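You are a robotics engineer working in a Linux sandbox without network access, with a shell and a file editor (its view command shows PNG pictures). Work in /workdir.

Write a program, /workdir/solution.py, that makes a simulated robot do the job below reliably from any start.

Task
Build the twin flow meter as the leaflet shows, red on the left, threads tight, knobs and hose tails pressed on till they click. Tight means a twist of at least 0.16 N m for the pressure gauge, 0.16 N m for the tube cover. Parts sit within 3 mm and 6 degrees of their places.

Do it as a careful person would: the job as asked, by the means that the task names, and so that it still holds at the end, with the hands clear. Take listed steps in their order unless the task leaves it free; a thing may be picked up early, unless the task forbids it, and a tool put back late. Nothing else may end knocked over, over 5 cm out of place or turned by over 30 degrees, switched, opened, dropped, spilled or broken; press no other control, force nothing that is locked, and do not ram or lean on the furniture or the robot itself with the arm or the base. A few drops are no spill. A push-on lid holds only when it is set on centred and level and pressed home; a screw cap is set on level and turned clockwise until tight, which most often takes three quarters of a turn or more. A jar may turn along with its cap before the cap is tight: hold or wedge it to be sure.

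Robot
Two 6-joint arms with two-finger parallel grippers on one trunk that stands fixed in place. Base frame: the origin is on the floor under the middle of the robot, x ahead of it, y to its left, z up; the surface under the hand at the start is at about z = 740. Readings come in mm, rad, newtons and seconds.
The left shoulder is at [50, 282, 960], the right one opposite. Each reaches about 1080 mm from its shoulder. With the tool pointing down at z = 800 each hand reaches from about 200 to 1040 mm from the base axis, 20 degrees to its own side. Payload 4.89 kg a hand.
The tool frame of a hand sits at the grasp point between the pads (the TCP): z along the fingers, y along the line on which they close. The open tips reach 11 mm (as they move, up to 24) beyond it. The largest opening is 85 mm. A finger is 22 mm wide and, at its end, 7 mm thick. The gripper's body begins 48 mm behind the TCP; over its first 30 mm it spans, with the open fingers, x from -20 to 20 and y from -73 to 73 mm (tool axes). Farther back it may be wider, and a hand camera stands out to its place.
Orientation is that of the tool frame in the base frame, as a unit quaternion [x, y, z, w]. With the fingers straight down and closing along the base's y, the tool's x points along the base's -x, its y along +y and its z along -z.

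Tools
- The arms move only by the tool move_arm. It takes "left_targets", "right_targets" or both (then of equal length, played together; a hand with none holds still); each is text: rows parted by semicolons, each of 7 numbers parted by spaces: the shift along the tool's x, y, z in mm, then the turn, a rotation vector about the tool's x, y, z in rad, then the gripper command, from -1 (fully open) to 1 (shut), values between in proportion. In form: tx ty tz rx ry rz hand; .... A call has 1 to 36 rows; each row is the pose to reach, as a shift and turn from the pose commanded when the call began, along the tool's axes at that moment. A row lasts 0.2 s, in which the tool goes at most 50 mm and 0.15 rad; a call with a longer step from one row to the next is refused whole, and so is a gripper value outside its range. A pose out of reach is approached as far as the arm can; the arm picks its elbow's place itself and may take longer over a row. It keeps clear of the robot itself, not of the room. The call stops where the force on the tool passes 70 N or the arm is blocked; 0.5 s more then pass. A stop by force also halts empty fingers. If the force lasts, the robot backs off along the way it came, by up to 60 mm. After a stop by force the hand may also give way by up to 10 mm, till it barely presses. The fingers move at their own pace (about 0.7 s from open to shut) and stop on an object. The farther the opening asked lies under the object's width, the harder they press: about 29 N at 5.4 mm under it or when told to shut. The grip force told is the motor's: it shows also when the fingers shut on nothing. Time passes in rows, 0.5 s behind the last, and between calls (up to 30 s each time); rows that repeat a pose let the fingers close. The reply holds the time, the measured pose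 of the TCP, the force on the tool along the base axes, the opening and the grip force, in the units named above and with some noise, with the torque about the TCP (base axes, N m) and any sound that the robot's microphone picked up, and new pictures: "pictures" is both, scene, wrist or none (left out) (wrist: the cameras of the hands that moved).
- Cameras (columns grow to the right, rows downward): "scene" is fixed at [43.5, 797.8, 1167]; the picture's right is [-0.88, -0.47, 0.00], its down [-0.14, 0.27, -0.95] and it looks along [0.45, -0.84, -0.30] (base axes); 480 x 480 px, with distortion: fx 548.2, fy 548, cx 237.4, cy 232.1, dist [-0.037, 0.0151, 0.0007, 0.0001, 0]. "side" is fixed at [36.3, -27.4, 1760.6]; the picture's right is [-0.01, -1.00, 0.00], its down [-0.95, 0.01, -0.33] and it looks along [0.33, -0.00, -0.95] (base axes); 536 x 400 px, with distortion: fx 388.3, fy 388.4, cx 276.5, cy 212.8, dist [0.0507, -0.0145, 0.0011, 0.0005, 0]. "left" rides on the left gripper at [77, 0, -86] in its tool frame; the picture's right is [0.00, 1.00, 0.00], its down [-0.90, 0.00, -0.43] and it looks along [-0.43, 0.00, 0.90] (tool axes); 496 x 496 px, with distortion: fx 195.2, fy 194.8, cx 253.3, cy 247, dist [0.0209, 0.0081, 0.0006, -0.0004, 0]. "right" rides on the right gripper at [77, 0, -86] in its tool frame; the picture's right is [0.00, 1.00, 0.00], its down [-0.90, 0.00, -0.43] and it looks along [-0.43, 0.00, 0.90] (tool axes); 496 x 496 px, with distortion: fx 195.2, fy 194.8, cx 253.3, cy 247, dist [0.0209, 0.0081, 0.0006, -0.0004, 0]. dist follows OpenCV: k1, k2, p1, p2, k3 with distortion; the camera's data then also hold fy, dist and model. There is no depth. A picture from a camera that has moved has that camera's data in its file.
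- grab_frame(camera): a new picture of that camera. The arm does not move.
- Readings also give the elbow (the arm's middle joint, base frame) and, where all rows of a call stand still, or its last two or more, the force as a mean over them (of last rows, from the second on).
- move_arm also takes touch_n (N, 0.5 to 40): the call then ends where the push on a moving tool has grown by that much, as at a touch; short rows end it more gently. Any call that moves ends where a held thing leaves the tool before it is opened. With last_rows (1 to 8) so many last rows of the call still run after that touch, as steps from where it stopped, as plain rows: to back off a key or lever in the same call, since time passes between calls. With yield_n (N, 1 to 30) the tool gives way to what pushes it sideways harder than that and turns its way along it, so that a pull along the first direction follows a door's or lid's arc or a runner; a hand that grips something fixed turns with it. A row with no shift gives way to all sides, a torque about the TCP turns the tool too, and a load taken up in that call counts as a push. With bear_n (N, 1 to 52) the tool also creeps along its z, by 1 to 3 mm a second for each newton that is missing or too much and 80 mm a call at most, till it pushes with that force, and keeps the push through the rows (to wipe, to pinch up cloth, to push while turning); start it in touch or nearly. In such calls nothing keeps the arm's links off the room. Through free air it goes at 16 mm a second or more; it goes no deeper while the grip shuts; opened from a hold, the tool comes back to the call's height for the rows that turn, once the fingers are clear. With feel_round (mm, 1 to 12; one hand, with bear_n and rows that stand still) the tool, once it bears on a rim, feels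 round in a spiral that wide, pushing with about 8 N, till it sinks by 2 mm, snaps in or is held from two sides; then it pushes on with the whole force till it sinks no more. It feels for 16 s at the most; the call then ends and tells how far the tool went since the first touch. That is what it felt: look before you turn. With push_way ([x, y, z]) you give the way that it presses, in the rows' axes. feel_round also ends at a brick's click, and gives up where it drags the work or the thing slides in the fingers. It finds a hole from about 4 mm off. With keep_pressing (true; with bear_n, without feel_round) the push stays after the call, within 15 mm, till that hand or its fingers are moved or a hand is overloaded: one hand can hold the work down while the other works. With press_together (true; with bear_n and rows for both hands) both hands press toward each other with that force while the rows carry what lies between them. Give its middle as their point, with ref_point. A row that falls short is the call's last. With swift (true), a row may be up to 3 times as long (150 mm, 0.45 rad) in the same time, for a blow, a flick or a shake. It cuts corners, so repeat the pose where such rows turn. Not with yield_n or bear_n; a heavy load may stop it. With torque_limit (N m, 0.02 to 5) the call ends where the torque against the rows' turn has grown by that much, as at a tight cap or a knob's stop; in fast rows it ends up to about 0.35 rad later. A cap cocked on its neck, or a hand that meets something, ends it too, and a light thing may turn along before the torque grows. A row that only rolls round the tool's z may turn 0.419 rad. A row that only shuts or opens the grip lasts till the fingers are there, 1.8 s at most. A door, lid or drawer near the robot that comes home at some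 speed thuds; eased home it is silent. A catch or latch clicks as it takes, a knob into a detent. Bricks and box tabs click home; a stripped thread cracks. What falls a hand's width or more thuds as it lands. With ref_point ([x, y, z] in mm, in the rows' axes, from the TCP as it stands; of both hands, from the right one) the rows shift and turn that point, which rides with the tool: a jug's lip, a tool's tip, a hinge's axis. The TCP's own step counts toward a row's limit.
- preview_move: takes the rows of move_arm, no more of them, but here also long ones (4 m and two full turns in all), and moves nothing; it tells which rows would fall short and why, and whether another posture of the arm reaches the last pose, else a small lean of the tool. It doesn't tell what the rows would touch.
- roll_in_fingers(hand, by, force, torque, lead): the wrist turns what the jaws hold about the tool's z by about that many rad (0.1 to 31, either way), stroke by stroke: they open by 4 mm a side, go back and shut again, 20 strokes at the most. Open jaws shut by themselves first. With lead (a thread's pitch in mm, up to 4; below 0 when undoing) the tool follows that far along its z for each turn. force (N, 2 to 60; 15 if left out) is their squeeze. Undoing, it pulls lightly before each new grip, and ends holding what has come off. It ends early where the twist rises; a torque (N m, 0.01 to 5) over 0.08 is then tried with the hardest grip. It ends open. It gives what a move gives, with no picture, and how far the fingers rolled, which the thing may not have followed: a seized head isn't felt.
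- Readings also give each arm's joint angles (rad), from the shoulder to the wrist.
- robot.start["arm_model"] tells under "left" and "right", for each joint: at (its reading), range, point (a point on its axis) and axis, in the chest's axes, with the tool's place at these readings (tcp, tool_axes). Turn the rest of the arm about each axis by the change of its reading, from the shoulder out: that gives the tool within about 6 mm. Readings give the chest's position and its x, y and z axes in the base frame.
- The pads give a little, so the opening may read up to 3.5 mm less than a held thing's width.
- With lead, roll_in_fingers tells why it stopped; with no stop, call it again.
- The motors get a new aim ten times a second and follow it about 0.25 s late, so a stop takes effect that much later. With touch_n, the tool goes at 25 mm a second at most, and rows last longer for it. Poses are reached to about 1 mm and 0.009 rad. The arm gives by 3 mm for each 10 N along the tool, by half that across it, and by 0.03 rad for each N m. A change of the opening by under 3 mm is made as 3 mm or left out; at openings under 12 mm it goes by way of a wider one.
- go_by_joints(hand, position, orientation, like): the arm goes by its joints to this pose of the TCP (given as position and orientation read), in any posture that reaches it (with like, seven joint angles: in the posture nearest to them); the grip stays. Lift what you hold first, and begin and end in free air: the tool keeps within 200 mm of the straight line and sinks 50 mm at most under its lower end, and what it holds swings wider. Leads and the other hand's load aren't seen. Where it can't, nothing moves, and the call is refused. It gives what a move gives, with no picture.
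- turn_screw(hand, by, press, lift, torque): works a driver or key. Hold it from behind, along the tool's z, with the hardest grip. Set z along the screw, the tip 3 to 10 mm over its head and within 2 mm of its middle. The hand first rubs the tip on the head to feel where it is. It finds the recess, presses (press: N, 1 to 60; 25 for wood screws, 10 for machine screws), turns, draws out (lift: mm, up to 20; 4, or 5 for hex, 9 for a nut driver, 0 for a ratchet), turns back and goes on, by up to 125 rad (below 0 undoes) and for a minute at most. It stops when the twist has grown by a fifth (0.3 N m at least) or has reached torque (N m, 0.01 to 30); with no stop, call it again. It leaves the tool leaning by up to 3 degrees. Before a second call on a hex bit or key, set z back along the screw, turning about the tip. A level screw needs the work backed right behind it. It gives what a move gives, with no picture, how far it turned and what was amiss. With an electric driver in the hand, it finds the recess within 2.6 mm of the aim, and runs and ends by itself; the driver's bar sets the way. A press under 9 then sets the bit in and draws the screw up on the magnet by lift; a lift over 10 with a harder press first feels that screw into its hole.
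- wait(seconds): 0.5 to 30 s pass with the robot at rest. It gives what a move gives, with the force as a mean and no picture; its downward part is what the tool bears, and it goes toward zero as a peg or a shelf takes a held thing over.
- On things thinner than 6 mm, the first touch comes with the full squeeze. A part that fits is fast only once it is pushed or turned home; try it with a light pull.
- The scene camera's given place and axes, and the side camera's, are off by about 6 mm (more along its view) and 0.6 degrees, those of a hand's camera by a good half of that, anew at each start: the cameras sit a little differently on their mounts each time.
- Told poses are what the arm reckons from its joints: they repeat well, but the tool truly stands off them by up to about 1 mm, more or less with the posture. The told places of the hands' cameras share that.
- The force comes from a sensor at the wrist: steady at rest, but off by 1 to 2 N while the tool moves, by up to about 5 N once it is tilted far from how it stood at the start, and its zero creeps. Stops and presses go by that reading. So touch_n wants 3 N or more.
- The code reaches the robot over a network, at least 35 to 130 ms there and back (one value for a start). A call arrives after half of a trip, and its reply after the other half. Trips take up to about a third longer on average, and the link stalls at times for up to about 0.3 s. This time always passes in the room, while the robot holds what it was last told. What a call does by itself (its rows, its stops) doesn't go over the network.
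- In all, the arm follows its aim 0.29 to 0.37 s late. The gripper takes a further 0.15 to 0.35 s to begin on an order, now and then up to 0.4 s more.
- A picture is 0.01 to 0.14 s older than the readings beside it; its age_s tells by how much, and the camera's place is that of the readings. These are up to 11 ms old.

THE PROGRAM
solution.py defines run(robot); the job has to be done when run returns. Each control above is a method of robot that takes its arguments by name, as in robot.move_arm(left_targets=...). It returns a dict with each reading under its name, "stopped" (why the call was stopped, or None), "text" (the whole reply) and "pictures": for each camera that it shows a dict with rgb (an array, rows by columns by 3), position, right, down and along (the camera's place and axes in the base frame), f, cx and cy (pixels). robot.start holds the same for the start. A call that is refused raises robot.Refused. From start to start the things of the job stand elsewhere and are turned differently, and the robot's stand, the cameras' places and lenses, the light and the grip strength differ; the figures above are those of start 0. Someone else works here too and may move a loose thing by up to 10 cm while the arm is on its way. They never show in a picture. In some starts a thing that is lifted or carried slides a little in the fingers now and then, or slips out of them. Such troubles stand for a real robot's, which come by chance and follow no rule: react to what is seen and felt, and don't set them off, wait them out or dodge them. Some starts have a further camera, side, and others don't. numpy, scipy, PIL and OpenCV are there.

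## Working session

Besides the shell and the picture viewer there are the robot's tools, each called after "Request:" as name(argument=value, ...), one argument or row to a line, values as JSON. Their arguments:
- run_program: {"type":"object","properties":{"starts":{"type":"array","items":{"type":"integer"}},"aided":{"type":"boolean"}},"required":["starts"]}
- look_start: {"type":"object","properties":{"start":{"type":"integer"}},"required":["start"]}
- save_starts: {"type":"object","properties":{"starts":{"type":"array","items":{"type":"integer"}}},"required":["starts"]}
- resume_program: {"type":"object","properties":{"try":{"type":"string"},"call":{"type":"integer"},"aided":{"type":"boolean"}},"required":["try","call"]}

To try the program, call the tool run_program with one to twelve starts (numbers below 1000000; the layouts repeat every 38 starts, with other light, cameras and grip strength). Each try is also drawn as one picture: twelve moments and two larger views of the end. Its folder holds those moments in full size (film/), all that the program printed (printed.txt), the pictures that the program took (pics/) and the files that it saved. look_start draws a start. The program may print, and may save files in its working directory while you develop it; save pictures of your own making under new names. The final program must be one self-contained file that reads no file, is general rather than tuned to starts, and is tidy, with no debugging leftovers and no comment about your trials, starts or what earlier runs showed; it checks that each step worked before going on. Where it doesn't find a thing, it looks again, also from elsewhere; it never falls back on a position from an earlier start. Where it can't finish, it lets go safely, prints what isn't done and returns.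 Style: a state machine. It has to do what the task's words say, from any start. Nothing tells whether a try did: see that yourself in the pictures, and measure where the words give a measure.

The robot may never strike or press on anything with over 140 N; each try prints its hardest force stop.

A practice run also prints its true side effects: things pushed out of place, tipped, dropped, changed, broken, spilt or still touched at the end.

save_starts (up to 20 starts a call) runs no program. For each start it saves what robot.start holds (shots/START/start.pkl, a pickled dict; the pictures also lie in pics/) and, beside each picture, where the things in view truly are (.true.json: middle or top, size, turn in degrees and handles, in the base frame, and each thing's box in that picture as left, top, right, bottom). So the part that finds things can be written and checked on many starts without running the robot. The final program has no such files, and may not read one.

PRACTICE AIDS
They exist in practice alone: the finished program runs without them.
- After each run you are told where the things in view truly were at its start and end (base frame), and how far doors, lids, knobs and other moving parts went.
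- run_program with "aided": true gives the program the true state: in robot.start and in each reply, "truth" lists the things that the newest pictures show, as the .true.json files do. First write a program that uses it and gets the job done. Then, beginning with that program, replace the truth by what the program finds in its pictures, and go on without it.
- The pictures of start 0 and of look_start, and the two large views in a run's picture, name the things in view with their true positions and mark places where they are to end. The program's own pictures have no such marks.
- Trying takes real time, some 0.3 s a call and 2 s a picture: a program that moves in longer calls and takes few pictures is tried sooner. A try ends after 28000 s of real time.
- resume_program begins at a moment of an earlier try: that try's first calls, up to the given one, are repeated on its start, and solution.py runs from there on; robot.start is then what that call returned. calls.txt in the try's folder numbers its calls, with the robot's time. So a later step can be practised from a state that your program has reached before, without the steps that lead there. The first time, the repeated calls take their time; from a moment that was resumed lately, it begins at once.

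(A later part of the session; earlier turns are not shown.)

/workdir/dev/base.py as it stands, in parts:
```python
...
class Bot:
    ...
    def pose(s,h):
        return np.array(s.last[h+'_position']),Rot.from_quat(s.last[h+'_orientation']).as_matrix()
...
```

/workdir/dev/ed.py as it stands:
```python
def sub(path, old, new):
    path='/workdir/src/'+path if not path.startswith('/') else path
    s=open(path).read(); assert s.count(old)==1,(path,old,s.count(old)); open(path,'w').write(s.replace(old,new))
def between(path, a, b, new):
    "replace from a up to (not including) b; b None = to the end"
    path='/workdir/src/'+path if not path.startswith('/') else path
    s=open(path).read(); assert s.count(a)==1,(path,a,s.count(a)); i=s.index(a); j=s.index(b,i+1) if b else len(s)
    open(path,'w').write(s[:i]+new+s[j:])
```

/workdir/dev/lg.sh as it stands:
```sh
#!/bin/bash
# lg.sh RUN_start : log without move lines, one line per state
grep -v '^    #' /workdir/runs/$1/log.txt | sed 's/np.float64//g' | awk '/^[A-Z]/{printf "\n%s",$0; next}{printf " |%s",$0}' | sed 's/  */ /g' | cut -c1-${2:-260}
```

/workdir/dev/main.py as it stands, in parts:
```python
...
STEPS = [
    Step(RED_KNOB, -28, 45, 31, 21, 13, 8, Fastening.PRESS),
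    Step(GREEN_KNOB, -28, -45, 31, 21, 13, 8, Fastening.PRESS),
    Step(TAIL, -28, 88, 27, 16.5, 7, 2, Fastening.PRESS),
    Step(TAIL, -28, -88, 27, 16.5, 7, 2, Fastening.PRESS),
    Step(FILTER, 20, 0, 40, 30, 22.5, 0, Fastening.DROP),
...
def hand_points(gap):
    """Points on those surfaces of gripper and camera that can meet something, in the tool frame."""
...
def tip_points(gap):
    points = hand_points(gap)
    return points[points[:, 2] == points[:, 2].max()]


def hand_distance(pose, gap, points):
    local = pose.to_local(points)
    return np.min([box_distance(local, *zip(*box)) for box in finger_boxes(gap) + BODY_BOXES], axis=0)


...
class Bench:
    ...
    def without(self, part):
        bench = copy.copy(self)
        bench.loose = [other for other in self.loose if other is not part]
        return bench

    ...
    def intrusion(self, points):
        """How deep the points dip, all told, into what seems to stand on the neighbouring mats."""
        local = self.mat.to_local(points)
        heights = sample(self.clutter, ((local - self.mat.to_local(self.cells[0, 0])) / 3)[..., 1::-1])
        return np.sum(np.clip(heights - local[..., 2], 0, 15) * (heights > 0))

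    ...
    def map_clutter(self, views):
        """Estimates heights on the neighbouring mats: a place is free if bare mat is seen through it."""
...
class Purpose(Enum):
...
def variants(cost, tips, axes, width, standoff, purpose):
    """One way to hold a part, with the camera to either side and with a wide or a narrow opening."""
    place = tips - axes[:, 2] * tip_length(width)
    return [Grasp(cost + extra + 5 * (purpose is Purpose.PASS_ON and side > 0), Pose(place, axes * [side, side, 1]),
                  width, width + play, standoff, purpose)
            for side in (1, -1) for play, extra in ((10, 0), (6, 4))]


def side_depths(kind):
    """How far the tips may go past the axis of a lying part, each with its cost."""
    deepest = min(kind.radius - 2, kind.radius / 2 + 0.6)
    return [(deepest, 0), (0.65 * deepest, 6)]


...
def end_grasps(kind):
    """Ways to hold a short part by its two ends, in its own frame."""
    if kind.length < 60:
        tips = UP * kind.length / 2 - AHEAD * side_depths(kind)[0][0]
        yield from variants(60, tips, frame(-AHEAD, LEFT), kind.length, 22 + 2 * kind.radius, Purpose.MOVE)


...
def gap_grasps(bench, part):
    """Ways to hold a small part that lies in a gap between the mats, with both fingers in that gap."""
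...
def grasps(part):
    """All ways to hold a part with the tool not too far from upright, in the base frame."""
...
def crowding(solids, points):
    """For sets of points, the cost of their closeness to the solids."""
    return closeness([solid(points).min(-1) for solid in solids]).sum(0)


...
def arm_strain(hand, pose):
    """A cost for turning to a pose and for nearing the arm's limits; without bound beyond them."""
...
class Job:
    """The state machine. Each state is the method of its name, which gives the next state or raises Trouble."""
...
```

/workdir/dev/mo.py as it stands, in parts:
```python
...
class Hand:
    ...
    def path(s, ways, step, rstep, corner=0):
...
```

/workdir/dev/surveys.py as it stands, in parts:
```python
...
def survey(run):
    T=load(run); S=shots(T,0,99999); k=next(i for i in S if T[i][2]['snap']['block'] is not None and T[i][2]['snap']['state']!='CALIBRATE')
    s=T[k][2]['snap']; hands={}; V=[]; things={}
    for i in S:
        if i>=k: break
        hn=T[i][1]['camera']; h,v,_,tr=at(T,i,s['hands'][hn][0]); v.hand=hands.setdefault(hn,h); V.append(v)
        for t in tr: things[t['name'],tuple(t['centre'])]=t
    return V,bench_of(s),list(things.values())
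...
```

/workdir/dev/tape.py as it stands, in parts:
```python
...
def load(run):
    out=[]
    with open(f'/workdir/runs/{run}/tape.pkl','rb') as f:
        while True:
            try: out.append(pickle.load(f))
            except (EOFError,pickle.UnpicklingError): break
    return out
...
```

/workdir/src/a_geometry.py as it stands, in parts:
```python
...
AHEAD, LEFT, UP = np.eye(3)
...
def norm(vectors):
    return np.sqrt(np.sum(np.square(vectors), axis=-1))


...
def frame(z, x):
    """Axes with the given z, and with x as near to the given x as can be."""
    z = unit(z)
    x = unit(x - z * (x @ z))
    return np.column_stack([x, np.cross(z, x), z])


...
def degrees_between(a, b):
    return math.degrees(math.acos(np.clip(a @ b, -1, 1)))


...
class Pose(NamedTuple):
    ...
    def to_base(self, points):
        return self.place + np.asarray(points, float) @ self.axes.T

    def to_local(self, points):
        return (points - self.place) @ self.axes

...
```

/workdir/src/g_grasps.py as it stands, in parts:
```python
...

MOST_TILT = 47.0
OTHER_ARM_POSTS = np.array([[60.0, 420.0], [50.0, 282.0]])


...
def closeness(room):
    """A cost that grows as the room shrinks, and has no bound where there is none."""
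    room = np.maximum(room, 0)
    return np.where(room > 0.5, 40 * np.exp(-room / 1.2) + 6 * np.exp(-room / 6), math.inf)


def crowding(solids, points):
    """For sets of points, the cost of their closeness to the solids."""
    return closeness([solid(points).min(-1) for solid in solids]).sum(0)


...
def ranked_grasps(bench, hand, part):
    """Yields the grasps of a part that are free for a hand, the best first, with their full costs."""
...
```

```bash
cd /workdir && cat dev/surveys.py dev/build.sh dev/try.sh; ls /tmp/src_before8; diff <(cat /tmp/src_before8/g_grasps.py) src/g_grasps.py; diff /tmp/src_before8/c_arms.py src/c_arms.py; bash dev/lg.sh 017_start198 | head -60
```

```text
"""first survey of a taped run -> views, bench, all true things"""
import sys,os,glob; sys.path.insert(0,'/workdir/dev')
from snap import *
def survey(run):
    T=load(run); S=shots(T,0,99999); k=next(i for i in S if T[i][2]['snap']['block'] is not None and T[i][2]['snap']['state']!='CALIBRATE')
    s=T[k][2]['snap']; hands={}; V=[]; things={}
    for i in S:
        if i>=k: break
        hn=T[i][1]['camera']; h,v,_,tr=at(T,i,s['hands'][hn][0]); v.hand=hands.setdefault(hn,h); V.append(v)
        for t in tr: things[t['name'],tuple(t['centre'])]=t
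    return V,bench_of(s),list(things.values())
def picture(b,things,text):
    im=cv2.applyColorMap(np.uint8(np.clip(b.clutter*2.4,0,255)),cv2.COLORMAP_INFERNO); im=cv2.resize(im,None,fx=2,fy=2,interpolation=cv2.INTER_NEAREST)
    im=np.pad(im,((24,4),(0,0),(0,0)))
    for t in things:
        if 'leaflet' in t['name'] or 'switch' in t['name'] or 'block' in t['name']: continue
        c=(b.mat.to_local(np.array(t['centre']))-b.mat.to_local(b.cells[0,0]))/1.5+1; own=t['name'] in TN
        cv2.circle(im,(int(c[1]),int(c[0])+24),int(max(t['size'][:2])/3),(255,120,0) if own else (0,255,0),1)
        if not own: cv2.putText(im,'%d'%(t['foot_top_z'][1]-750),(int(c[1])-8,int(c[0])+24-int(max(t['size'][:2])/3)-2),0,.33,(255,255,255),1)
    cv2.putText(im,text,(300,12),0,.45,(255,255,255),1); return im
if __name__=='__main__':
    ims=[]
    for run in sys.argv[1:]:
        V,b,things=survey(run); b.map_clutter(V); ims.append(picture(b,things,run))
    save(ims,2)
#!/bin/bash
cd /workdir && cat src/[a-z]_*.py > dev/main.py && python3 -c "import ast;ast.parse(open('dev/main.py').read())"
#!/bin/bash
# solution.py = program + tracer (+ optional extra file)
cd /workdir && bash dev/build.sh && cat dev/main.py dev/trace.py $1 > solution.py && python3 -c "import solution" && wc -l dev/main.py
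a_geometry.py
b_kit.py
c_arms.py
d_views.py
e_parts.py
f_bench.py
g_grasps.py
h_job.py
115a116,121
> def closeness(room):
>     """A cost that grows as the room shrinks, and has no bound where there is none."""
>     room = np.maximum(room, 0)
>     return np.where(room > 0.5, 40 * np.exp(-room / 1.2) + 6 * np.exp(-room / 6), math.inf)
> 
> 
117,119c123,129
<     """For sets of points, a cost that grows as they near the solids, and has no bound where they would touch."""
<     gaps = np.maximum([solid(points).min(-1) for solid in solids], 0)
<     return np.where(gaps.min(0) > 0.5, np.sum(40 * np.exp(-gaps / 1.2) + 6 * np.exp(-gaps / 6), 0), math.inf)
---
>     """For sets of points, the cost of their closeness to the solids."""
>     return closeness([solid(points).min(-1) for solid in solids]).sum(0)
> 
> 
> def poking(prongs, pose, *gaps):
>     """The cost of the prongs' closeness to a hand at these openings."""
>     return closeness(min(hand_distance(pose, gap, prongs).min() for gap in gaps))
134c144,145
<     options, solids = [*grasps(part), *gap_grasps(bench, part)], bench.solids(part.middle)
---
>     options = [*grasps(part), *gap_grasps(bench, part)]
>     solids, prongs = bench.solids(part.middle), bench.without(part).prongs()
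144,145c155,158
<         sweep = np.vstack([points - grasp.pose.axes[:, 2] * distance for distance in (0, 12, grasp.standoff)])
<         return strain + max(crowding(solids, sweep) - at_tips[index], 0) + 5 * math.sqrt(bench.intrusion(points))
---
>         sweep = np.vstack([points - grasp.pose.axes[:, 2] * distance for distance in (0, 3, 15, grasp.standoff)])
>         if (room := crowding(solids, sweep)) < math.inf:
>             room = max(room, poking(prongs, grasp.pose, grasp.width, grasp.gap))
>         return strain + max(room - at_tips[index], 0) + 5 * math.sqrt(bench.intrusion(points))
153c166
<     solids, points, poses = bench.solids(point), hand_points(0), []
---
>     solids, prongs, poses = bench.solids(point), bench.prongs(), []
160,161c173,176
<         surface = poses[index].to_base(points)
<         return arm_strain(hand, poses[index]) + 4 * crowding(solids, surface - 5 * UP) + 50 * bench.intrusion(surface)
---
>         lower = poses[index].shifted(-5 * UP)
>         points = lower.to_base(hand_points(0))
>         return (arm_strain(hand, lower) + 4 * max(crowding(solids, points), poking(prongs, lower, 0))
>                 + 50 * bench.intrusion(points + 5 * UP))
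177a193,194
>     prongs, gap = bench.prongs(), round(hand.width + 10)
> 
179c196
<         pose = placement(hand.load, *targets[index][1:])
---
>         pose = placement(hand.load, *targets[index][1:]).shifted(3 * UP)
183c200
<         return strain + crowding(bench.solids(pose.place), pose.to_base(hand_points(round(hand.width + 8))) + 3 * UP)
---
>         return strain + max(crowding(bench.solids(pose.place), pose.to_base(hand_points(gap))), poking(prongs, pose, gap))
189,190c206,211
< def free_spots(bench, kind, upright, origin):
<     """Targets for putting a part down on the blue mat; those with room around them, away from its origin, cost least."""
---
> def free_spots(bench, hand, origin):
>     """Targets for standing or laying the load on the blue mat, or just above it if the fingers reach lower.
> 
>     Those with room around them, away from where the load came from, cost least.
>     """
>     kind, targets = hand.load.kind, []
193,202c214,226
<     targets = []
<     for degrees in range(0, 360, 30):
<         axes = frame(UP, heading(degrees)) if upright else frame(heading(degrees), -UP)
<         feet = places if upright else places + UP * kind.radius - axes[:, 2] * kind.length / 2
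<         spine = feet[:, None] + np.outer(np.linspace(3, kind.length - 3, 5), axes[:, 2])
<         room = np.min([solid(spine).min(1) for solid in solids], axis=0) - kind.radius
<         margin = (np.array([125, 205]) - abs(bench.mat.to_local(spine)[..., :2])).min((1, 2))
<         costs = (1.5 * np.maximum(35 - room, 0) + 1.5 * np.maximum(35 - margin, 0)
<                  + 0.2 * np.maximum(130 - norm(places - origin), 0))
<         targets += [(cost, foot, axes) for cost, foot in zip(costs[room > 5], feet[room > 5])]
---
>     for degrees, lying in itertools.product(range(0, 360, 30), (False, True)):
>         axes = frame(heading(degrees), -UP) if lying else frame(UP, heading(degrees))
>         foot = lying * (UP * kind.radius - axes[:, 2] * kind.length / 2)
>         pose = placement(hand.load, foot, axes)
>         if degrees_between(pose.axes[:, 2], -UP) < MOST_TILT + 15:
>             fall = max(-pose.to_base(hand_points(round(hand.width)))[:, 2].min(), 0)
>             feet = places + foot + UP * fall
>             spine = feet[:, None] + np.outer(np.linspace(3, kind.length - 3, 5), axes[:, 2])
>             room = np.min([solid(spine).min(1) for solid in solids], axis=0) - kind.radius
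>             margin = (np.array([125, 205]) - abs(bench.mat.to_local(spine)[..., :2])).min((1, 2))
>             costs = (1.5 * np.maximum(35 - room, 0) + 1.5 * np.maximum(35 - margin, 0) + 25 * lying + 10 * fall
>                      + 0.2 * np.maximum(130 - norm(places - origin), 0))
>             targets += [(cost, foot, axes) for cost, foot in zip(costs[room > 5], feet[room > 5])]
12c12,14
< BODY_BOXES = [((-40, 40), (-40, 40), (-150, -66)), ((64, 104), (-17, 17), (-118, -80))]
---
> BODY_BOXES = [((-40, 40), (-40, 40), (-200, -90)),     # the gripper's body and the wrist
>               ((38, 95), (-17, 17), (-122, -78)),      # the camera on its arm
>               ((-56, -20), (-19, 19), (-122, -77))]    # the box opposite to it
130,133d131
< 
<     def holds_top(self):
<         """Whether the load is held from its top, so that it can be stood up."""
<         return self.load.axis[2] < -0.7

FIND_BLOCK left red knob #0 t0 pic0 
SURVEY left red knob #3 t2 pic2 
CALIBRATE left red knob #27 t15 pic18 
MAP left red knob #43 t41 pic22 right | block [420.2, -0.6, 785.7, 0.0] found [('gauge', [120.0, -36.0, -15.0], 0, 0.75), ('tube cover', [138.0, -202.0, -16.0], 92, 0.72), ('tube cover', [68.0, 199.0, -19.0], 95, 0.62), ('red knob', [-81.0, -118.0, -27.0], 0, 
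CHOOSE left red knob #43 t41 pic22 right | chose right SEAT c6 tilt0 w27+10 [-81.0, -118.0, -27.0]
INSPECT left red knob #44 t41 pic22 right | seen q0.94 err[0.7, -0.5, -0.3] lean 0/0 SEAT c6 tilt0 w27+10
PICK left red knob #53 t60 pic25 right
SEAT left red knob #57 t66 pic25 right | block [420.7, -0.5, -0.5] q0.82 | load err[0.4, 0.7, -0.5] lean 0/0
PRESS left red knob #63 t74 pic26 right
RELEASE left red knob #64 t78 pic26 right
CHECK left red knob #66 t81 pic26 right | block [420.6, -1.0, -0.4] q0.92 | seated True err[0.7, -0.9, -0.3] lean 0/0
CHOOSE right green knob #68 t83 pic27 right | chose left PASS_ON c45 tilt15 w27+10 [-109.0, 245.0, -33.0]
INSPECT right green knob #70 t86 pic27 left | seen q0.79 err[-0.4, -1.4, -0.0] lean 90/86 PASS_ON c44 tilt15 w27+10
PICK right green knob #79 t91 pic30 left
HAND_OVER right green knob #83 t98 pic30 left
SEAT right green knob #90 t111 pic30 right | block [420.8, -0.4, -0.5] q0.81 | load err[0.1, -0.1, 0.3] lean 0/3
PRESS right green knob #97 t120 pic31 right
RELEASE right green knob #98 t123 pic31 right
CHECK right green knob #100 t126 pic31 right | block [420.9, -0.4, -0.2] q0.86 | seated True err[0.8, -0.3, -0.3] lean 0/0
CHOOSE left hose tail #102 t128 pic32 right | chose right PASS_ON c27 tilt0 w17+10 [49.0, -171.0, -27.0]
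INSPECT left hose tail #103 t128 pic32 right | seen q0.78 err[0.7, -1.5, 0.4] lean 90/90 PASS_ON c27 tilt0 w17+10
PICK left hose tail #112 t134 pic35 right
HAND_OVER left hose tail #116 t141 pic35 right
SEAT left hose tail #123 t154 pic35 left | block [419.7, -0.6, 0.6] q0.81 | load err[-0.6, 0.0, 0.8] lean 0/0
PRESS left hose tail #129 t163 pic36 left
RELEASE left hose tail #130 t165 pic36 left
CHECK left hose tail #132 t168 pic36 left | block [419.4, -0.5, 0.6] q0.88 | seated True err[-1.1, -0.7, -0.3] lean 0/0
CHOOSE right hose tail #134 t170 pic37 left | chose left MOVE c92 tilt0 w46+10 [44.0, 126.0, -27.0]
INSPECT right hose tail #135 t170 pic37 left | seen q0.71 err[-0.5, -0.7, 0.4] lean 90/90 MOVE c97 tilt0 w46+10
PICK right hose tail #144 t177 pic40 left
SET_DOWN right hose tail #148 t185 pic40 left
CHOOSE right hose tail #153 t194 pic40 left | chose right PASS_ON c26 tilt0 w17+10 [-30.0, -155.0, -27.0]
INSPECT right hose tail #155 t197 pic40 right | seen q0.71 err[1.3, -0.7, 0.4] lean 90/90 PASS_ON c25 tilt0 w17+10
PICK right hose tail #164 t203 pic43 right
HAND_OVER right hose tail #168 t210 pic43 right
SEAT right hose tail #175 t223 pic43 left | block [419.8, -0.3, 0.2] q0.86 | load err[-0.2, 0.3, 1.2] lean 0/0
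PRESS right hose tail #182 t232 pic44 left
RELEASE right hose tail #183 t235 pic44 left
CHECK right hose tail #185 t238 pic44 left | block [419.6, -0.3, -0.0] q0.90 | seated True err[-0.4, -0.3, -0.3] lean 0/0
CHOOSE filter #187 t240 pic45 left | chose right MOVE c100 tilt30 w11+10 [-83.0, -217.0, -41.0]
INSPECT filter #189 t243 pic45 right | seen q0.95 err[0.4, -1.0, -0.0] lean 90/90 MOVE c100 tilt30 w11+10
PICK filter #198 t249 pic48 right
SET_DOWN filter #202 t256 pic48 right
CHOOSE filter #207 t266 pic48 right | chose left PASS_ON c29 tilt0 w11+10 [-40.0, 155.0, -31.0]
INSPECT filter #209 t269 pic48 left | sharp 0.121 | sharp 0.036 | seen q0.81 err[-0.3, -0.1, -0.0] lean 90/90 PASS_ON c30 tilt0 w11+10
PICK filter #222 t278 pic52 left
HAND_OVER filter #226 t287 pic52 left
SEAT filter #233 t299 pic52 right | block [420.8, -0.5, 0.0] q0.86 | load err[-0.3, 0.2, 0.3] lean 0/0
RELEASE filter #239 t307 pic53 right
CHECK filter #241 t310 pic53 right | block [420.8, -0.5, 0.2] q0.82 | seated True err[0.8, -0.5, -0.3] lean 0/0
CHOOSE gauge #243 t312 pic54 right | chose right SEAT c5 tilt0 w50+10 [120.0, -36.0, -15.0]
INSPECT gauge #244 t312 pic54 right | seen q0.77 err[1.0, -0.4, -0.3] lean 0/0 SEAT c4 tilt0 w50+10
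PICK gauge #253 t318 pic57 right
SEAT gauge #257 t325 pic57 right | block [420.4, -0.5, -0.0] q0.81 | load err[-0.6, -0.0, -0.4] lean 0/0
SCREW gauge #262 t331 pic58 right
SCREW gauge #266 t342 pic58 right
SCREW gauge #270 t354 pic58 right
SCREW gauge #274 t365 pic58 right
RELEASE gauge #280 t377 pic58 right
```

```bash
cd /workdir && export OMP_NUM_THREADS=1 OPENBLAS_NUM_THREADS=1 && bash dev/build.sh && cat > dev/t_why.py <<'EOF'
"""why are the grasps of a part ruled out: usage run x y"""
import sys,time; sys.path.insert(0,'/workdir/dev')
from surveys import *
class R: pass
run=sys.argv[1]; xy=np.array([float(a) for a in sys.argv[2:4]]); done=int(sys.argv[4])
V,b,things=survey(run); b.map_clutter(V); T=load(run); r=R(); r.start=T[0][2]; job=Job(r); job.bench=b
part=min(b.loose,key=lambda p:norm(b.block.to_local(p.middle)[:2]-xy))
for st in STEPS[:done]:
    c=[p for p in b.loose if p.kind is st.kind and p is not part]; b.loose.remove(c[0]); b.mounted.append(st.part(st.home))
print(part.kind.name,b.block.to_local(part.middle).round(1),(part.axis@b.block.axes).round(2))
for p in b.loose: print('   ',p.kind.name,b.block.to_local(p.middle).round(0),(p.axis@b.block.axes).round(2))
options=[*grasps(part),*gap_grasps(b,part)]
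solids,prongs=b.solids(part.middle),b.without(part).prongs()
tips=np.array([g.pose.to_base(tip_points(round(g.gap))) for g in options]); at_tips=crowding(b.solids(part.middle,40+part.kind.length/2),tips)
n=0
for i in np.argsort([g.cost for g in options]+at_tips):
    g=options[i]
    if at_tips[i]==math.inf: break
    pts=g.pose.to_base(hand_points(round(g.gap))); sweep=np.vstack([pts-g.pose.axes[:,2]*d for d in (0,3,15,g.standoff)])
    gaps=np.array([s(sweep).min() for s in solids]); k=gaps.argmin(); w=g.pose.to_local(sweep[solids[k](sweep).argmin()])
    pk=[hand_distance(g.pose,gap,prongs) for gap in (g.width,g.gap)]
    if gaps.min()>float(sys.argv[5]):
        print(g.purpose.name,'c%.0f tips%.0f'%(g.cost,at_tips[i]),'t%.0f'%degrees_between(g.pose.axes[:,2],-UP),'w%.0f+%.0f'%(g.width,g.gap-g.width),'cam',g.pose.axes[:,0].round(1),'sweep %.1f at'%gaps.min(),w.round(0),'poke',[(round(p.min(),1),b.block.to_local(prongs[p.argmin()]).round(0).tolist(),g.pose.to_local(prongs[p.argmin()]).round(0).tolist()) for p in pk],'strain',[round(arm_strain(h,g.pose),1) for h in job.arms.hands])
        n+=1
        if n>14: break
EOF
python3 dev/t_why.py 017_start198 44 126 3 -0.5
```

```text
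hose tail [ 44.5 126.4 -27.3] [ 0.99  0.12 -0.  ]
    gauge [120. -36. -15.] [ 0. -0.  1.]
    tube cover [ 138. -203.  -16.] [ 0.68  0.73 -0.03]
    tube cover [ 68. 199. -19.] [ 0.43 -0.9  -0.1 ]
    flow tube [ 128. -110.    7.] [0. 0. 1.]
    flow tube [128. 110.   6.] [-0. -0.  1.]
    hose tail [ 44. 126. -27.] [ 0.99  0.12 -0.  ]
    filter [ -83. -217.  -41.] [-0.04 -1.    0.  ]
    red float [ 97.  51. -27.] [-0.  0.  1.]
    green float [ 85. 319. -27.] [-0. -0.  1.]
MOVE c60 tips20 t0 w46+10 cam [-0.1  1.   0. ] sweep 2.7 at [11. 28. 20.] poke [(np.float64(-1.2), [67.0, 139.0, -28.0], [10.0, 24.0, 18.0]), (np.float64(3.4), [69.0, 143.0, -28.0], [14.0, 26.0, 18.0])] strain [1.4, 2.2]
MOVE c60 tips20 t0 w46+10 cam [ 0.1 -1.   0. ] sweep 2.7 at [-11. -28.  20.] poke [(np.float64(-1.2), [67.0, 139.0, -28.0], [-10.0, -24.0, 18.0]), (np.float64(3.4), [69.0, 143.0, -28.0], [-14.0, -26.0, 18.0])] strain [1.7, 0.9]
MOVE c63 tips23 t15 w46+10 cam [-0.1  1.  -0.3] sweep 0.2 at [11. 35.  1.] poke [(np.float64(-1.2), [67.0, 139.0, -28.0], [9.0, 24.0, 15.0]), (np.float64(1.4), [79.0, 146.0, -12.0], [11.0, 37.0, -2.0])] strain [1.5, 2.3]
MOVE c63 tips23 t15 w46+10 cam [ 0.1 -1.   0.3] sweep 0.2 at [-11. -35.   1.] poke [(np.float64(-1.2), [67.0, 139.0, -28.0], [-9.0, -24.0, 15.0]), (np.float64(1.4), [79.0, 146.0, -12.0], [-11.0, -37.0, -2.0])] strain [1.6, 0.8]
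MOVE c64 tips42 t0 w46+6 cam [-0.1  1.   0. ] sweep 0.8 at [11. 26. 21.] poke [(np.float64(-1.2), [67.0, 139.0, -28.0], [10.0, 24.0, 18.0]), (np.float64(1.8), [67.0, 139.0, -28.0], [10.0, 24.0, 18.0])] strain [1.4, 2.2]
MOVE c64 tips42 t0 w46+6 cam [ 0.1 -1.   0. ] sweep 0.8 at [-11. -26.  21.] poke [(np.float64(-1.2), [67.0, 139.0, -28.0], [-10.0, -24.0, 18.0]), (np.float64(1.8), [67.0, 139.0, -28.0], [-10.0, -24.0, 18.0])] strain [1.7, 0.9]
MOVE c67 tips40 t15 w46+6 cam [-0.1  1.  -0.3] sweep 0.3 at [11. 26.  8.] poke [(np.float64(-1.2), [67.0, 139.0, -28.0], [9.0, 24.0, 15.0]), (np.float64(0.3), [69.0, 143.0, -20.0], [11.0, 26.0, 6.0])] strain [1.5, 2.3]
MOVE c67 tips40 t15 w46+6 cam [ 0.1 -1.   0.3] sweep 0.3 at [-11. -26.   8.] poke [(np.float64(-1.2), [67.0, 139.0, -28.0], [-9.0, -24.0, 15.0]), (np.float64(0.3), [69.0, 143.0, -20.0], [-11.0, -26.0, 6.0])] strain [1.6, 0.8]
```

```bash
cd /workdir && export OMP_NUM_THREADS=1 OPENBLAS_NUM_THREADS=1 && cat dev/ed.py && python3 - <<'EOF'
import sys; sys.path.insert(0,'dev')
from ed import *
sub('g_grasps','''    if kind.length < 60:
        tips = UP * kind.length / 2 - AHEAD * side_depths(kind)[0][0]
        yield from variants(60, tips, frame(-AHEAD, LEFT), kind.length, 22 + 2 * kind.radius, Purpose.MOVE)
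''','''    for aside in (0, 3, -3, 6, -6) if kind.length < 60 else ():
        tips = UP * kind.length / 2 - AHEAD * side_depths(kind)[0][0] + LEFT * aside
        yield from variants(60 + abs(aside), tips, frame(-AHEAD, LEFT), kind.length, 22 + 2 * kind.radius, Purpose.MOVE)
''')
EOF
bash dev/build.sh; L=$(cat /tmp/lay.txt); A=$(echo $L | cut -d' ' -f1-15); B=$(echo $L | cut -d' ' -f16-); (python3 dev/t_choose.py $A > /tmp/c1.txt 2>&1 &) ; time python3 dev/t_choose.py $B > /tmp/c2.txt 2>&1; sleep 20; cat /tmp/c1.txt /tmp/c2.txt
```

```text
def sub(path, old, new):
    path='/workdir/src/'+path if not path.startswith('/') else path
    s=open(path).read(); assert s.count(old)==1,(path,old,s.count(old)); open(path,'w').write(s.replace(old,new))
def between(path, a, b, new):
    "replace from a up to (not including) b; b None = to the end"
    path='/workdir/src/'+path if not path.startswith('/') else path
    s=open(path).read(); assert s.count(a)==1,(path,a,s.count(a)); i=s.index(a); j=s.index(b,i+1) if b else len(s)
    open(path,'w').write(s[:i]+new+s[j:])
013_start43 5 left red knob MOVE c53 t0; right tube cover PASS_ON c45 t15
017_start196 6 right hose tail PASS_ON c45 t0
017_start198 8 right green knob PASS_ON c46 t15; right hose tail NONE; filter MOVE c107 t30
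017_start199 9 filter MOVE c157 t30
017_start200 10 left red float MOVE c81 t0
017_start201 11 right hose tail MOVE c71 t0
014_start89 13 
017_start204 14 right hose tail MOVE c74 t15; [clear tube cover 5 for 158]; filter MOVE c97 t30
014_start92 16 right green float SEAT c47 t10
017_start207 17 right green knob MOVE c53 t0; [clear tube cover 5 for inf]
014_start94 18 right hose tail MOVE c72 t0
014_start95 19 right hose tail MOVE c73 t15
014_start96 20 left hose tail PASS_ON c47 t1; [clear flow tube 5 for 111]; right hose tail PASS_ON c83 t15; right tube cover PASS_ON c70 t3
014_start97 21 
014_start98 22 [clear tube cover 30 for inf]
014_start99 23 right hose tail PASS_ON c45 t0
016_start176 24 right hose tail MOVE c94 t15
017_start215 25 left red float MOVE c119 t30
016_start178 26 
016_start179 27 [clear flow tube 5 for 71]; left hose tail PASS_ON c45 t0; [clear flow tube 5 for 120]; right hose tail MOVE c88 t0; [clear tube cover 29 for inf]; right green float MOVE c101 t30; right tube cover MOVE c90 t42
016_start180 28 [clear flow tube 5 for 72]
017_start219 29 [clear flow tube 5 for 95]; [clear tube cover 5 for 117]; right green float MOVE c92 t40
016_start182 30 left hose tail MOVE c66 t15; [clear tube cover 5 for 72]
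016_start183 31 left hose tail MOVE c62 t15; [clear tube cover 95 for inf]; right hose tail MOVE c92 t0
017_start222 32 right hose tail PASS_ON c65 t15; filter MOVE c64 t0
016_start185 33 right tube cover PASS_ON c55 t15
016_start186 34 right hose tail MOVE c65 t0; filter SEAT c52 t10
016_start188 36 left hose tail MOVE c71 t0; [clear tube cover 54 for inf]; right hose tail MOVE c87 t0
013_start75 37 left hose tail MOVE c75 t15; right hose tail MOVE c93 t21; right green float SEAT c64 t10Traceback (most recent call last):
  File "<stdin>", line 3, in <module>
  File "/workdir/dev/ed.py", line 3, in sub
    s=open(path).read(); assert s.count(old)==1,(path,old,s.count(old)); open(path,'w').write(s.replace(old,new))
      ~~~~^^^^^^
FileNotFoundError: [Errno 2] No such file or directory: '/workdir/src/g_grasps'

real	6m11.572s
user	6m9.201s
sys	0m0.731s
```

```bash
cd /workdir && export OMP_NUM_THREADS=1 OPENBLAS_NUM_THREADS=1 && python3 - <<'EOF'
import sys; sys.path.insert(0,'dev')
from ed import *
sub('g_grasps.py','''    if kind.length < 60:
        tips = UP * kind.length / 2 - AHEAD * side_depths(kind)[0][0]
        yield from variants(60, tips, frame(-AHEAD, LEFT), kind.length, 22 + 2 * kind.radius, Purpose.MOVE)
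''','''    for aside in (0, 3, -3, 6, -6) if kind.length < 60 else ():
        tips = UP * kind.length / 2 - AHEAD * side_depths(kind)[0][0] + LEFT * aside
        yield from variants(60 + abs(aside), tips, frame(-AHEAD, LEFT), kind.length, 22 + 2 * kind.radius, Purpose.MOVE)
''')
EOF
bash dev/build.sh; (python3 dev/t_choose.py 017_start198 > /tmp/c1.txt 2>&1 &) ; python3 dev/t_why.py 017_start198 44 126 3 0.5 | cut -c1-260; python3 dev/layouts.py | grep -E "^ ?(9|25|35)\b" | cut -c1-900; cat /tmp/c1.txt
```

```text
hose tail [ 44.5 126.4 -27.3] [ 0.99  0.12 -0.  ]
    gauge [120. -36. -15.] [ 0. -0.  1.]
    tube cover [ 138. -203.  -16.] [ 0.68  0.73 -0.03]
    tube cover [ 68. 199. -19.] [ 0.43 -0.9  -0.1 ]
    flow tube [ 128. -110.    7.] [0. 0. 1.]
    flow tube [128. 110.   6.] [-0. -0.  1.]
    hose tail [ 44. 126. -27.] [ 0.99  0.12 -0.  ]
    filter [ -83. -217.  -41.] [-0.04 -1.    0.  ]
    red float [ 97.  51. -27.] [-0.  0.  1.]
    green float [ 85. 319. -27.] [-0. -0.  1.]
MOVE c60 tips20 t0 w46+10 cam [ 0.1 -1.   0. ] sweep 2.7 at [-11. -28.  20.] poke [(np.float64(-1.2), [67.0, 139.0, -28.0], [-10.0, -24.0, 18.0]), (np.float64(3.4), [69.0, 143.0, -28.0], [-14.0, -26.0, 18.0])] strain [1.7, 0.9]
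MOVE c60 tips20 t0 w46+10 cam [-0.1  1.   0. ] sweep 2.7 at [11. 28. 20.] poke [(np.float64(-1.2), [67.0, 139.0, -28.0], [10.0, 24.0, 18.0]), (np.float64(3.4), [69.0, 143.0, -28.0], [14.0, 26.0, 18.0])] strain [1.4, 2.2]
MOVE c66 tips21 t15 w46+10 cam [-0.1  1.  -0.3] sweep 2.6 at [11. 35. -1.] poke [(np.float64(-0.6), [67.0, 139.0, -20.0], [10.0, 24.0, 7.0]), (np.float64(2.9), [79.0, 146.0, -12.0], [14.0, 37.0, -2.0])] strain [1.5, 2.3]
MOVE c66 tips21 t15 w46+10 cam [ 0.1 -1.   0.3] sweep 2.6 at [-11. -35.  -1.] poke [(np.float64(-0.6), [67.0, 139.0, -20.0], [-10.0, -24.0, 7.0]), (np.float64(2.9), [79.0, 146.0, -12.0], [-14.0, -37.0, -2.0])] strain [1.6, 0.8]
MOVE c63 tips29 t0 w46+10 cam [ 0.1 -1.   0. ] sweep 0.9 at [-11. -35.   4.] poke [(np.float64(-1.2), [67.0, 139.0, -28.0], [-7.0, -24.0, 18.0]), (np.float64(0.5), [74.0, 144.0, -24.0], [-12.0, -32.0, 14.0])] strain [1.7, 0.9]
MOVE c63 tips29 t0 w46+10 cam [-0.1  1.   0. ] sweep 0.9 at [11. 35.  4.] poke [(np.float64(-1.2), [67.0, 139.0, -28.0], [7.0, 24.0, 18.0]), (np.float64(0.5), [74.0, 144.0, -24.0], [12.0, 32.0, 14.0])] strain [1.4, 2.2]
MOVE c70 tips29 t15 w46+6 cam [-0.1  1.  -0.3] sweep 1.3 at [11. 26.  8.] poke [(np.float64(-0.6), [67.0, 139.0, -20.0], [10.0, 24.0, 7.0]), (np.float64(1.8), [67.0, 139.0, -20.0], [10.0, 24.0, 7.0])] strain [1.5, 2.3]
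MOVE c70 tips29 t15 w46+6 cam [ 0.1 -1.   0.3] sweep 1.3 at [-11. -26.   8.] poke [(np.float64(-0.6), [67.0, 139.0, -20.0], [-10.0, -24.0, 7.0]), (np.float64(1.8), [67.0, 139.0, -20.0], [-10.0, -24.0, 7.0])] strain [1.6, 0.8]
MOVE c64 tips42 t0 w46+6 cam [-0.1  1.   0. ] sweep 0.8 at [11. 26. 21.] poke [(np.float64(-1.2), [67.0, 139.0, -28.0], [10.0, 24.0, 18.0]), (np.float64(1.8), [67.0, 139.0, -28.0], [10.0, 24.0, 18.0])] strain [1.4, 2.2]
MOVE c64 tips42 t0 w46+6 cam [ 0.1 -1.   0. ] sweep 0.8 at [-11. -26.  21.] poke [(np.float64(-1.2), [67.0, 139.0, -28.0], [-10.0, -24.0, 18.0]), (np.float64(1.8), [67.0, 139.0, -28.0], [-10.0, -24.0, 18.0])] strain [1.7, 0.9]
9 [470, 50] Kr(20,-140,19) Kg(6,143,19) T(56,201,18 t90 y53) T(60,-143,35) F(-30,-216,5 t90 y3) G(124,-37,31) Fr(-37,-157,19) Fg(-99,2,9) C(-58,182,28 t90 y-111) C(120,-175,61)
25 [370, 0] Kr(13,-160,19) Kg(-2,199,19) T(60,143,35) T(96,-61,18 t90 y-57) F(-102,-146,9) G(125,0,35) Fr(-72,-214,5 t90 y-174) Fg(15,130,19) C(120,175,61) C(88,-190,28 t91 y174)
35 [320, -50] Kr(-66,-143,19) Kg(-78,162,19) T(28,150,18 t90 y-83) T(135,-224,14 t92 y-15) F(44,265,19) G(125,0,35) Fr(99,-52,19) Fg(-73,4,19) C(34,200,29 t91 y-177) C(67,-187,28 t90 y51)
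```

```bash
cd /workdir && export OMP_NUM_THREADS=1 OPENBLAS_NUM_THREADS=1 && python3 - <<'EOF'
import sys; sys.path.insert(0,'dev')
from ed import *
between('g_grasps.py','def closeness(room):','def crowding','''def closeness(room):
    """A cost that grows as the room shrinks: a graze is a last resort, and a clash is out of the question."""
    room = np.maximum(room, -GRAZE)
    return np.select([room > 0.5, room > -GRAZE], [40 * np.exp(-room / 1.2) + 6 * np.exp(-room / 6), 150], math.inf)


''')
sub('g_grasps.py','MOST_TILT = 47.0\n','MOST_TILT = 47.0\nGRAZE = 1.5\n')
EOF
bash dev/build.sh; cat > dev/t_rank.py <<'EOF'
"""best grasps of a part with their terms: usage run x y steps_done"""
import sys,time; sys.path.insert(0,'/workdir/dev')
from surveys import *
class R: pass
run=sys.argv[1]; xy=np.array([float(a) for a in sys.argv[2:4]]); done=int(sys.argv[4])
V,b,things=survey(run); b.map_clutter(V); T=load(run); r=R(); r.start=T[0][2]; job=Job(r); job.bench=b
part=min(b.loose,key=lambda p:norm(b.block.to_local(p.middle)[:2]-xy))
for st in STEPS[:done]:
    c=[p for p in b.loose if p.kind is st.kind and p is not part]; b.loose.remove(c[0]); b.mounted.append(st.part(st.home))
print(part.kind.name,b.block.to_local(part.middle).round(1),b.mat.to_local(part.middle).round(1),(part.axis@b.block.axes).round(2))
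print([(t['name'],b.block.to_local(np.array(t['centre'])).round(0).tolist(),np.round(t['size']).tolist()) for t in things if norm(np.array(t['centre'])-part.middle)<130])
solids,prongs=b.solids(part.middle),b.without(part).prongs()
def show(g,h):
    pts=g.pose.to_base(hand_points(round(g.gap))); sweep=np.vstack([pts-g.pose.axes[:,2]*d for d in (0,3,15,g.standoff)])
    gaps=np.array([s(sweep).min() for s in solids])
    print(h.name,g.purpose.name,'c%.0f'%g.cost,'t%.0f'%degrees_between(g.pose.axes[:,2],-UP),'w%.0f+%.0f'%(g.width,g.gap-g.width),'cam',g.pose.axes[:,0].round(1),'gaps',np.sort(gaps)[:4].round(1),'poke %.1f'%min(hand_distance(g.pose,gap,prongs).min() for gap in (g.width,g.gap)),'intr %.0f'%(5*b.intrusion(pts)**.5),'strain %.0f'%arm_strain(h,g.pose))
for h in job.arms.hands:
    for g in itertools.islice(ranked_grasps(b,h,part),4): show(g,h)
for g in gap_grasps(b,part): show(g,h)
EOF
python3 dev/t_rank.py 017_start199 -30 -216 4 & python3 dev/t_rank.py 017_start215 -72 -214 8 > /tmp/c2.txt; wait; cat /tmp/c2.txt;  python3 dev/t_rank.py 017_start198 -83 -217 4;
```

```text
filter [ -30.5 -217.   -40.7] [ -70.5 -217.    -4.7] [-0.04  1.   -0.  ]
[('sintered filter', [-30.0, -217.0, -41.0], [11.0, 11.0, 18.0]), ('red float', [-37.0, -158.0, -27.0], [10.0, 10.0, 18.0]), ('red valve knob', [20.0, -141.0, -27.0], [27.0, 27.0, 18.0]), ('hose tail', [60.0, -144.0, -11.0], [16.0, 19.0, 46.0]), ('new drive roll', [-20.0, -262.0, -29.0], [39.0, 40.0, 14.0]), ('new drive roll', [70.0, -262.0, -29.0], [39.0, 40.0, 14.0])]
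left MOVE c157 t30 w11+10 cam [ 0.  -0.9  0.5] gaps [1.6 3.4 4.1 5.2] poke 12.9 intr 61 strain 3
left MOVE c163 t30 w11+10 cam [ 0.  -0.9  0.5] gaps [2.5 3.1 3.4 5.2] poke 14.6 intr 72 strain 3
left MOVE c166 t30 w11+10 cam [ 0.  -0.9  0.5] gaps [1.9 2.2 2.8 5.2] poke 14.0 intr 75 strain 3
left MOVE c166 t30 w11+10 cam [ 0.  -0.9  0.5] gaps [0.9 2.2 3.2 5.2] poke 12.4 intr 64 strain 3
right MOVE c155 t30 w11+10 cam [ 0.  -0.9  0.5] gaps [1.6 3.4 4.1 5.2] poke 12.9 intr 61 strain 1
right MOVE c162 t30 w11+10 cam [ 0.  -0.9  0.5] gaps [2.5 3.1 3.4 5.2] poke 14.6 intr 72 strain 1
right MOVE c164 t30 w11+10 cam [ 0.  -0.9  0.5] gaps [1.9 2.2 2.8 5.2] poke 14.0 intr 75 strain 1
right MOVE c165 t30 w11+10 cam [ 0.  -0.9  0.5] gaps [0.9 2.2 3.2 5.2] poke 12.4 intr 64 strain 1
right MOVE c30 t0 w11+10 cam [0. 1. 0.] gaps [1.5 1.5 2.2 4.9] poke 32.5 intr 136 strain 2
right MOVE c34 t0 w11+6 cam [0. 1. 0.] gaps [1.5 1.5 2.1 2.9] poke 32.5 intr 142 strain 2
right MOVE c30 t0 w11+10 cam [-0. -1. -0.] gaps [1.5 1.5 2.2 4.9] poke 43.0 intr 137 strain 1
right MOVE c34 t0 w11+6 cam [-0. -1. -0.] gaps [1.5 1.5 2.1 2.9] poke 43.0 intr 142 strain 1
red float [ -72.  -213.2  -40.9] [-111.9 -213.3   -4.9] [-0.08  1.    0.  ]
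[('sintered filter', [-102.0, -147.0, -37.0], [11.0, 11.0, 18.0]), ('red float', [-72.0, -215.0, -41.0], [10.0, 10.0, 18.0]), ('red valve knob', [13.0, -161.0, -27.0], [27.0, 27.0, 18.0]), ('new drive roll', [-20.0, -262.0, -29.0], [39.0, 40.0, 14.0])]
left MOVE c117 t30 w10+10 cam [-0.1  0.9 -0.5] gaps [1.3 3.2 3.9 4.9] poke 20.9 intr 20 strain 1
left MOVE c117 t30 w10+10 cam [-0.1  0.9 -0.5] gaps [1.3 3.2 3.9 4.9] poke 20.9 intr 20 strain 1
left MOVE c121 t30 w10+10 cam [ 0.1 -0.9  0.5] gaps [1.3 3.2 3.9 4.9] poke 29.0 intr 20 strain 5
left MOVE c121 t30 w10+10 cam [ 0.1 -0.9  0.5] gaps [1.3 3.2 3.9 4.9] poke 29.0 intr 20 strain 5
right MOVE c117 t30 w10+10 cam [ 0.1 -0.9  0.5] gaps [1.3 3.2 3.9 4.9] poke 29.0 intr 20 strain 1
right MOVE c117 t30 w10+10 cam [ 0.1 -0.9  0.5] gaps [1.3 3.2 3.9 4.9] poke 29.0 intr 20 strain 1
right MOVE c119 t30 w10+10 cam [-0.1  0.9 -0.5] gaps [1.3 3.2 3.9 4.9] poke 20.9 intr 20 strain 2
right MOVE c119 t30 w10+10 cam [-0.1  0.9 -0.5] gaps [1.3 3.2 3.9 4.9] poke 20.9 intr 20 strain 2
right MOVE c30 t0 w12+10 cam [0. 1. 0.] gaps [1.5 1.5 2.2 5.3] poke 41.3 intr 73 strain 2
right MOVE c34 t0 w12+6 cam [0. 1. 0.] gaps [1.5 1.5 2.1 3.3] poke 41.3 intr 70 strain 2
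right MOVE c30 t0 w12+10 cam [-0. -1. -0.] gaps [1.5 1.5 2.2 5.3] poke 74.6 intr 73 strain 1
right MOVE c34 t0 w12+6 cam [-0. -1. -0.] gaps [1.5 1.5 2.1 3.3] poke 74.6 intr 70 strain 1
filter [ -83.  -216.5  -40.7] [-122.9 -216.6   -4.7] [-0.04 -1.    0.  ]
[('sintered filter', [-83.0, -215.0, -41.0], [11.0, 11.0, 18.0]), ('red valve knob', [-81.0, -117.0, -27.0], [27.0, 27.0, 18.0]), ('new drive roll', [-20.0, -260.0, -29.0], [39.0, 40.0, 14.0])]
left MOVE c106 t30 w11+10 cam [ 0.   0.9 -0.5] gaps [2.1 3.4 4.4 5.2] poke 18.3 intr 16 strain 1
left MOVE c108 t30 w11+10 cam [-0.  -0.9  0.5] gaps [2.1 3.4 4.4 5.2] poke 31.0 intr 16 strain 3
left MOVE c112 t30 w11+10 cam [ 0.   0.9 -0.5] gaps [2.8 3.4 3.7 5.2] poke 17.7 intr 25 strain 1
left MOVE c112 t30 w11+10 cam [ 0.   0.9 -0.5] gaps [1.6 2.2 3.2 5.2] poke 17.7 intr 20 strain 1
right MOVE c105 t30 w11+10 cam [-0.  -0.9  0.5] gaps [2.1 3.4 4.4 5.2] poke 31.0 intr 16 strain 1
right MOVE c108 t30 w11+10 cam [ 0.   0.9 -0.5] gaps [2.1 3.4 4.4 5.2] poke 18.3 intr 16 strain 2
right MOVE c111 t30 w11+10 cam [-0.  -0.9  0.5] gaps [2.8 3.4 3.7 5.2] poke 32.1 intr 25 strain 1
right MOVE c111 t30 w11+10 cam [-0.  -0.9  0.5] gaps [1.6 2.2 3.2 5.2] poke 30.2 intr 20 strain 1
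right MOVE c30 t0 w11+10 cam [0. 1. 0.] gaps [1.5 1.5 2.2 4.9] poke 48.7 intr 58 strain 2
right MOVE c34 t0 w11+6 cam [0. 1. 0.] gaps [1.5 1.5 2.1 2.9] poke 48.7 intr 59 strain 2
right MOVE c30 t0 w11+10 cam [-0. -1. -0.] gaps [1.5 1.5 2.2 4.9] poke 78.8 intr 58 strain 1
right MOVE c34 t0 w11+6 cam [-0. -1. -0.] gaps [1.5 1.5 2.1 2.9] poke 78.8 intr 59 strain 1
```

```bash
cd /workdir && bash dev/lg.sh 017_start215 220 | grep -n -A22 "CHOOSE left red float" | head -34; grep -h "tilt[34]" runs/01[4-7]_start*/log.txt | grep CHOOSE | cut -c1-170 | head -20
```

```text
63:CHOOSE left red float #264 t332 pic62 left | chose right MOVE c111 tilt30 w10+10 [-72.0, -213.0, -41.0]
64-INSPECT left red float #266 t336 pic62 right | seen q0.89 err[-0.4, 1.6, -0.3] lean 90/90 MOVE c112 tilt30 w10+10
65-PICK left red float #275 t342 pic65 right | TROUBLE the fingers met something on the way in
66-RECOVER left red float #277 t346 pic65 right
67:CHOOSE left red float #279 t350 pic65 right | chose right MOVE c115 tilt30 w10+10 [-72.0, -213.0, -41.0]
68-INSPECT left red float #280 t350 pic65 right | seen q0.78 err[-0.1, 1.5, -0.3] lean 90/90 MOVE c112 tilt30 w10+10
69-PICK left red float #289 t358 pic68 right | TROUBLE the fingers met something on the way in
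70-RECOVER left red float #291 t362 pic68 right
71:CHOOSE left red float #293 t366 pic68 right | chose left MOVE c112 tilt30 w10+10 [-72.0, -213.0, -41.0]
72-INSPECT left red float #295 t369 pic68 left | seen q0.73 err[0.4, 0.2, -0.3] lean 90/90 MOVE c112 tilt40 w10+10
73-PICK left red float #304 t375 pic71 left | TROUBLE the fingers met something on the way in
74-RECOVER left red float #306 t380 pic71 left
75:CHOOSE left red float #308 t384 pic71 left | chose left MOVE c117 tilt40 w10+10 [-71.0, -215.0, -41.0]
76-INSPECT left red float #309 t384 pic71 left | seen q0.79 err[0.5, 0.6, -0.3] lean 90/90 MOVE c115 tilt30 w10+10
77-PICK left red float #318 t392 pic74 left
78-SET_DOWN left red float #322 t399 pic74 left
79:CHOOSE left red float #327 t409 pic74 left | chose left PASS_ON c31 tilt0 w10+10 [-40.0, 155.0, -31.0]
80-INSPECT left red float #328 t409 pic74 left | seen q0.92 err[-0.1, 1.3, -0.3] lean 90/90 PASS_ON c30 tilt0 w10+10
81-PICK left red float #337 t415 pic77 left
82-HAND_OVER left red float #341 t421 pic77 left
83-SEAT left red float #348 t434 pic77 right | block [369.6, 2.0, 0.5] q0.81 | load err[-0.3, -0.8, 0.8] lean 0/179
84-RELEASE left red float #354 t442 pic78 right
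85-CHECK left red float #356 t445 pic78 right | block [369.7, 1.8, 0.3] q0.81 | seated True err[-0.5, 1.9, -0.4] lean 0/180
86-CHOOSE right green float #358 t447 pic79 right | chose left SEAT c9 tilt0 w10+10 [16.0, 129.0, -27.0]
87-INSPECT right green float #360 t450 pic79 left | seen q0.63 err[0.9, 0.3, -0.4] lean 0/0 SEAT c8 tilt0 w10+10
88-PICK right green float #369 t456 pic82 left
89-SEAT right green float #373 t462 pic82 left | block [370.5, 1.0, -0.1] q0.79 | load err[0.4, 0.7, -0.9] lean 0/1
90-RELEASE right green float #378 t469 pic83 left
91-CHECK right green float #380 t471 pic83 left | block [370.3, 1.3, 0.3] q0.92 | seated True err[0.5, 1.3, -0.4] lean 0/0
92-CHOOSE left tube cover #382 t473 pic84 left | chose left SEAT c3 tilt0 w36+10 [120.0, 175.0, 16.0]
93-INSPECT left tube cover #383 t473 pic84 left | seen q0.50 err[1.7, -0.2, -7.5] lean 2/0 SEAT c4 tilt2 w36+10
94-PICK left tube cover #392 t479 pic87 left
95-SEAT left tube cover #396 t487 pic87 left | block [369.6, 0.6, 0.4] q0.90 | load err[-0.3, -1.4, -8.3] lean 0/1 | block [370.2, 1.3, 0.4] q0.72 | load err[-0.2, -1.0, -8.4] lean 0/2
96-SCREW left tube cover #404 t498 pic89 left
```

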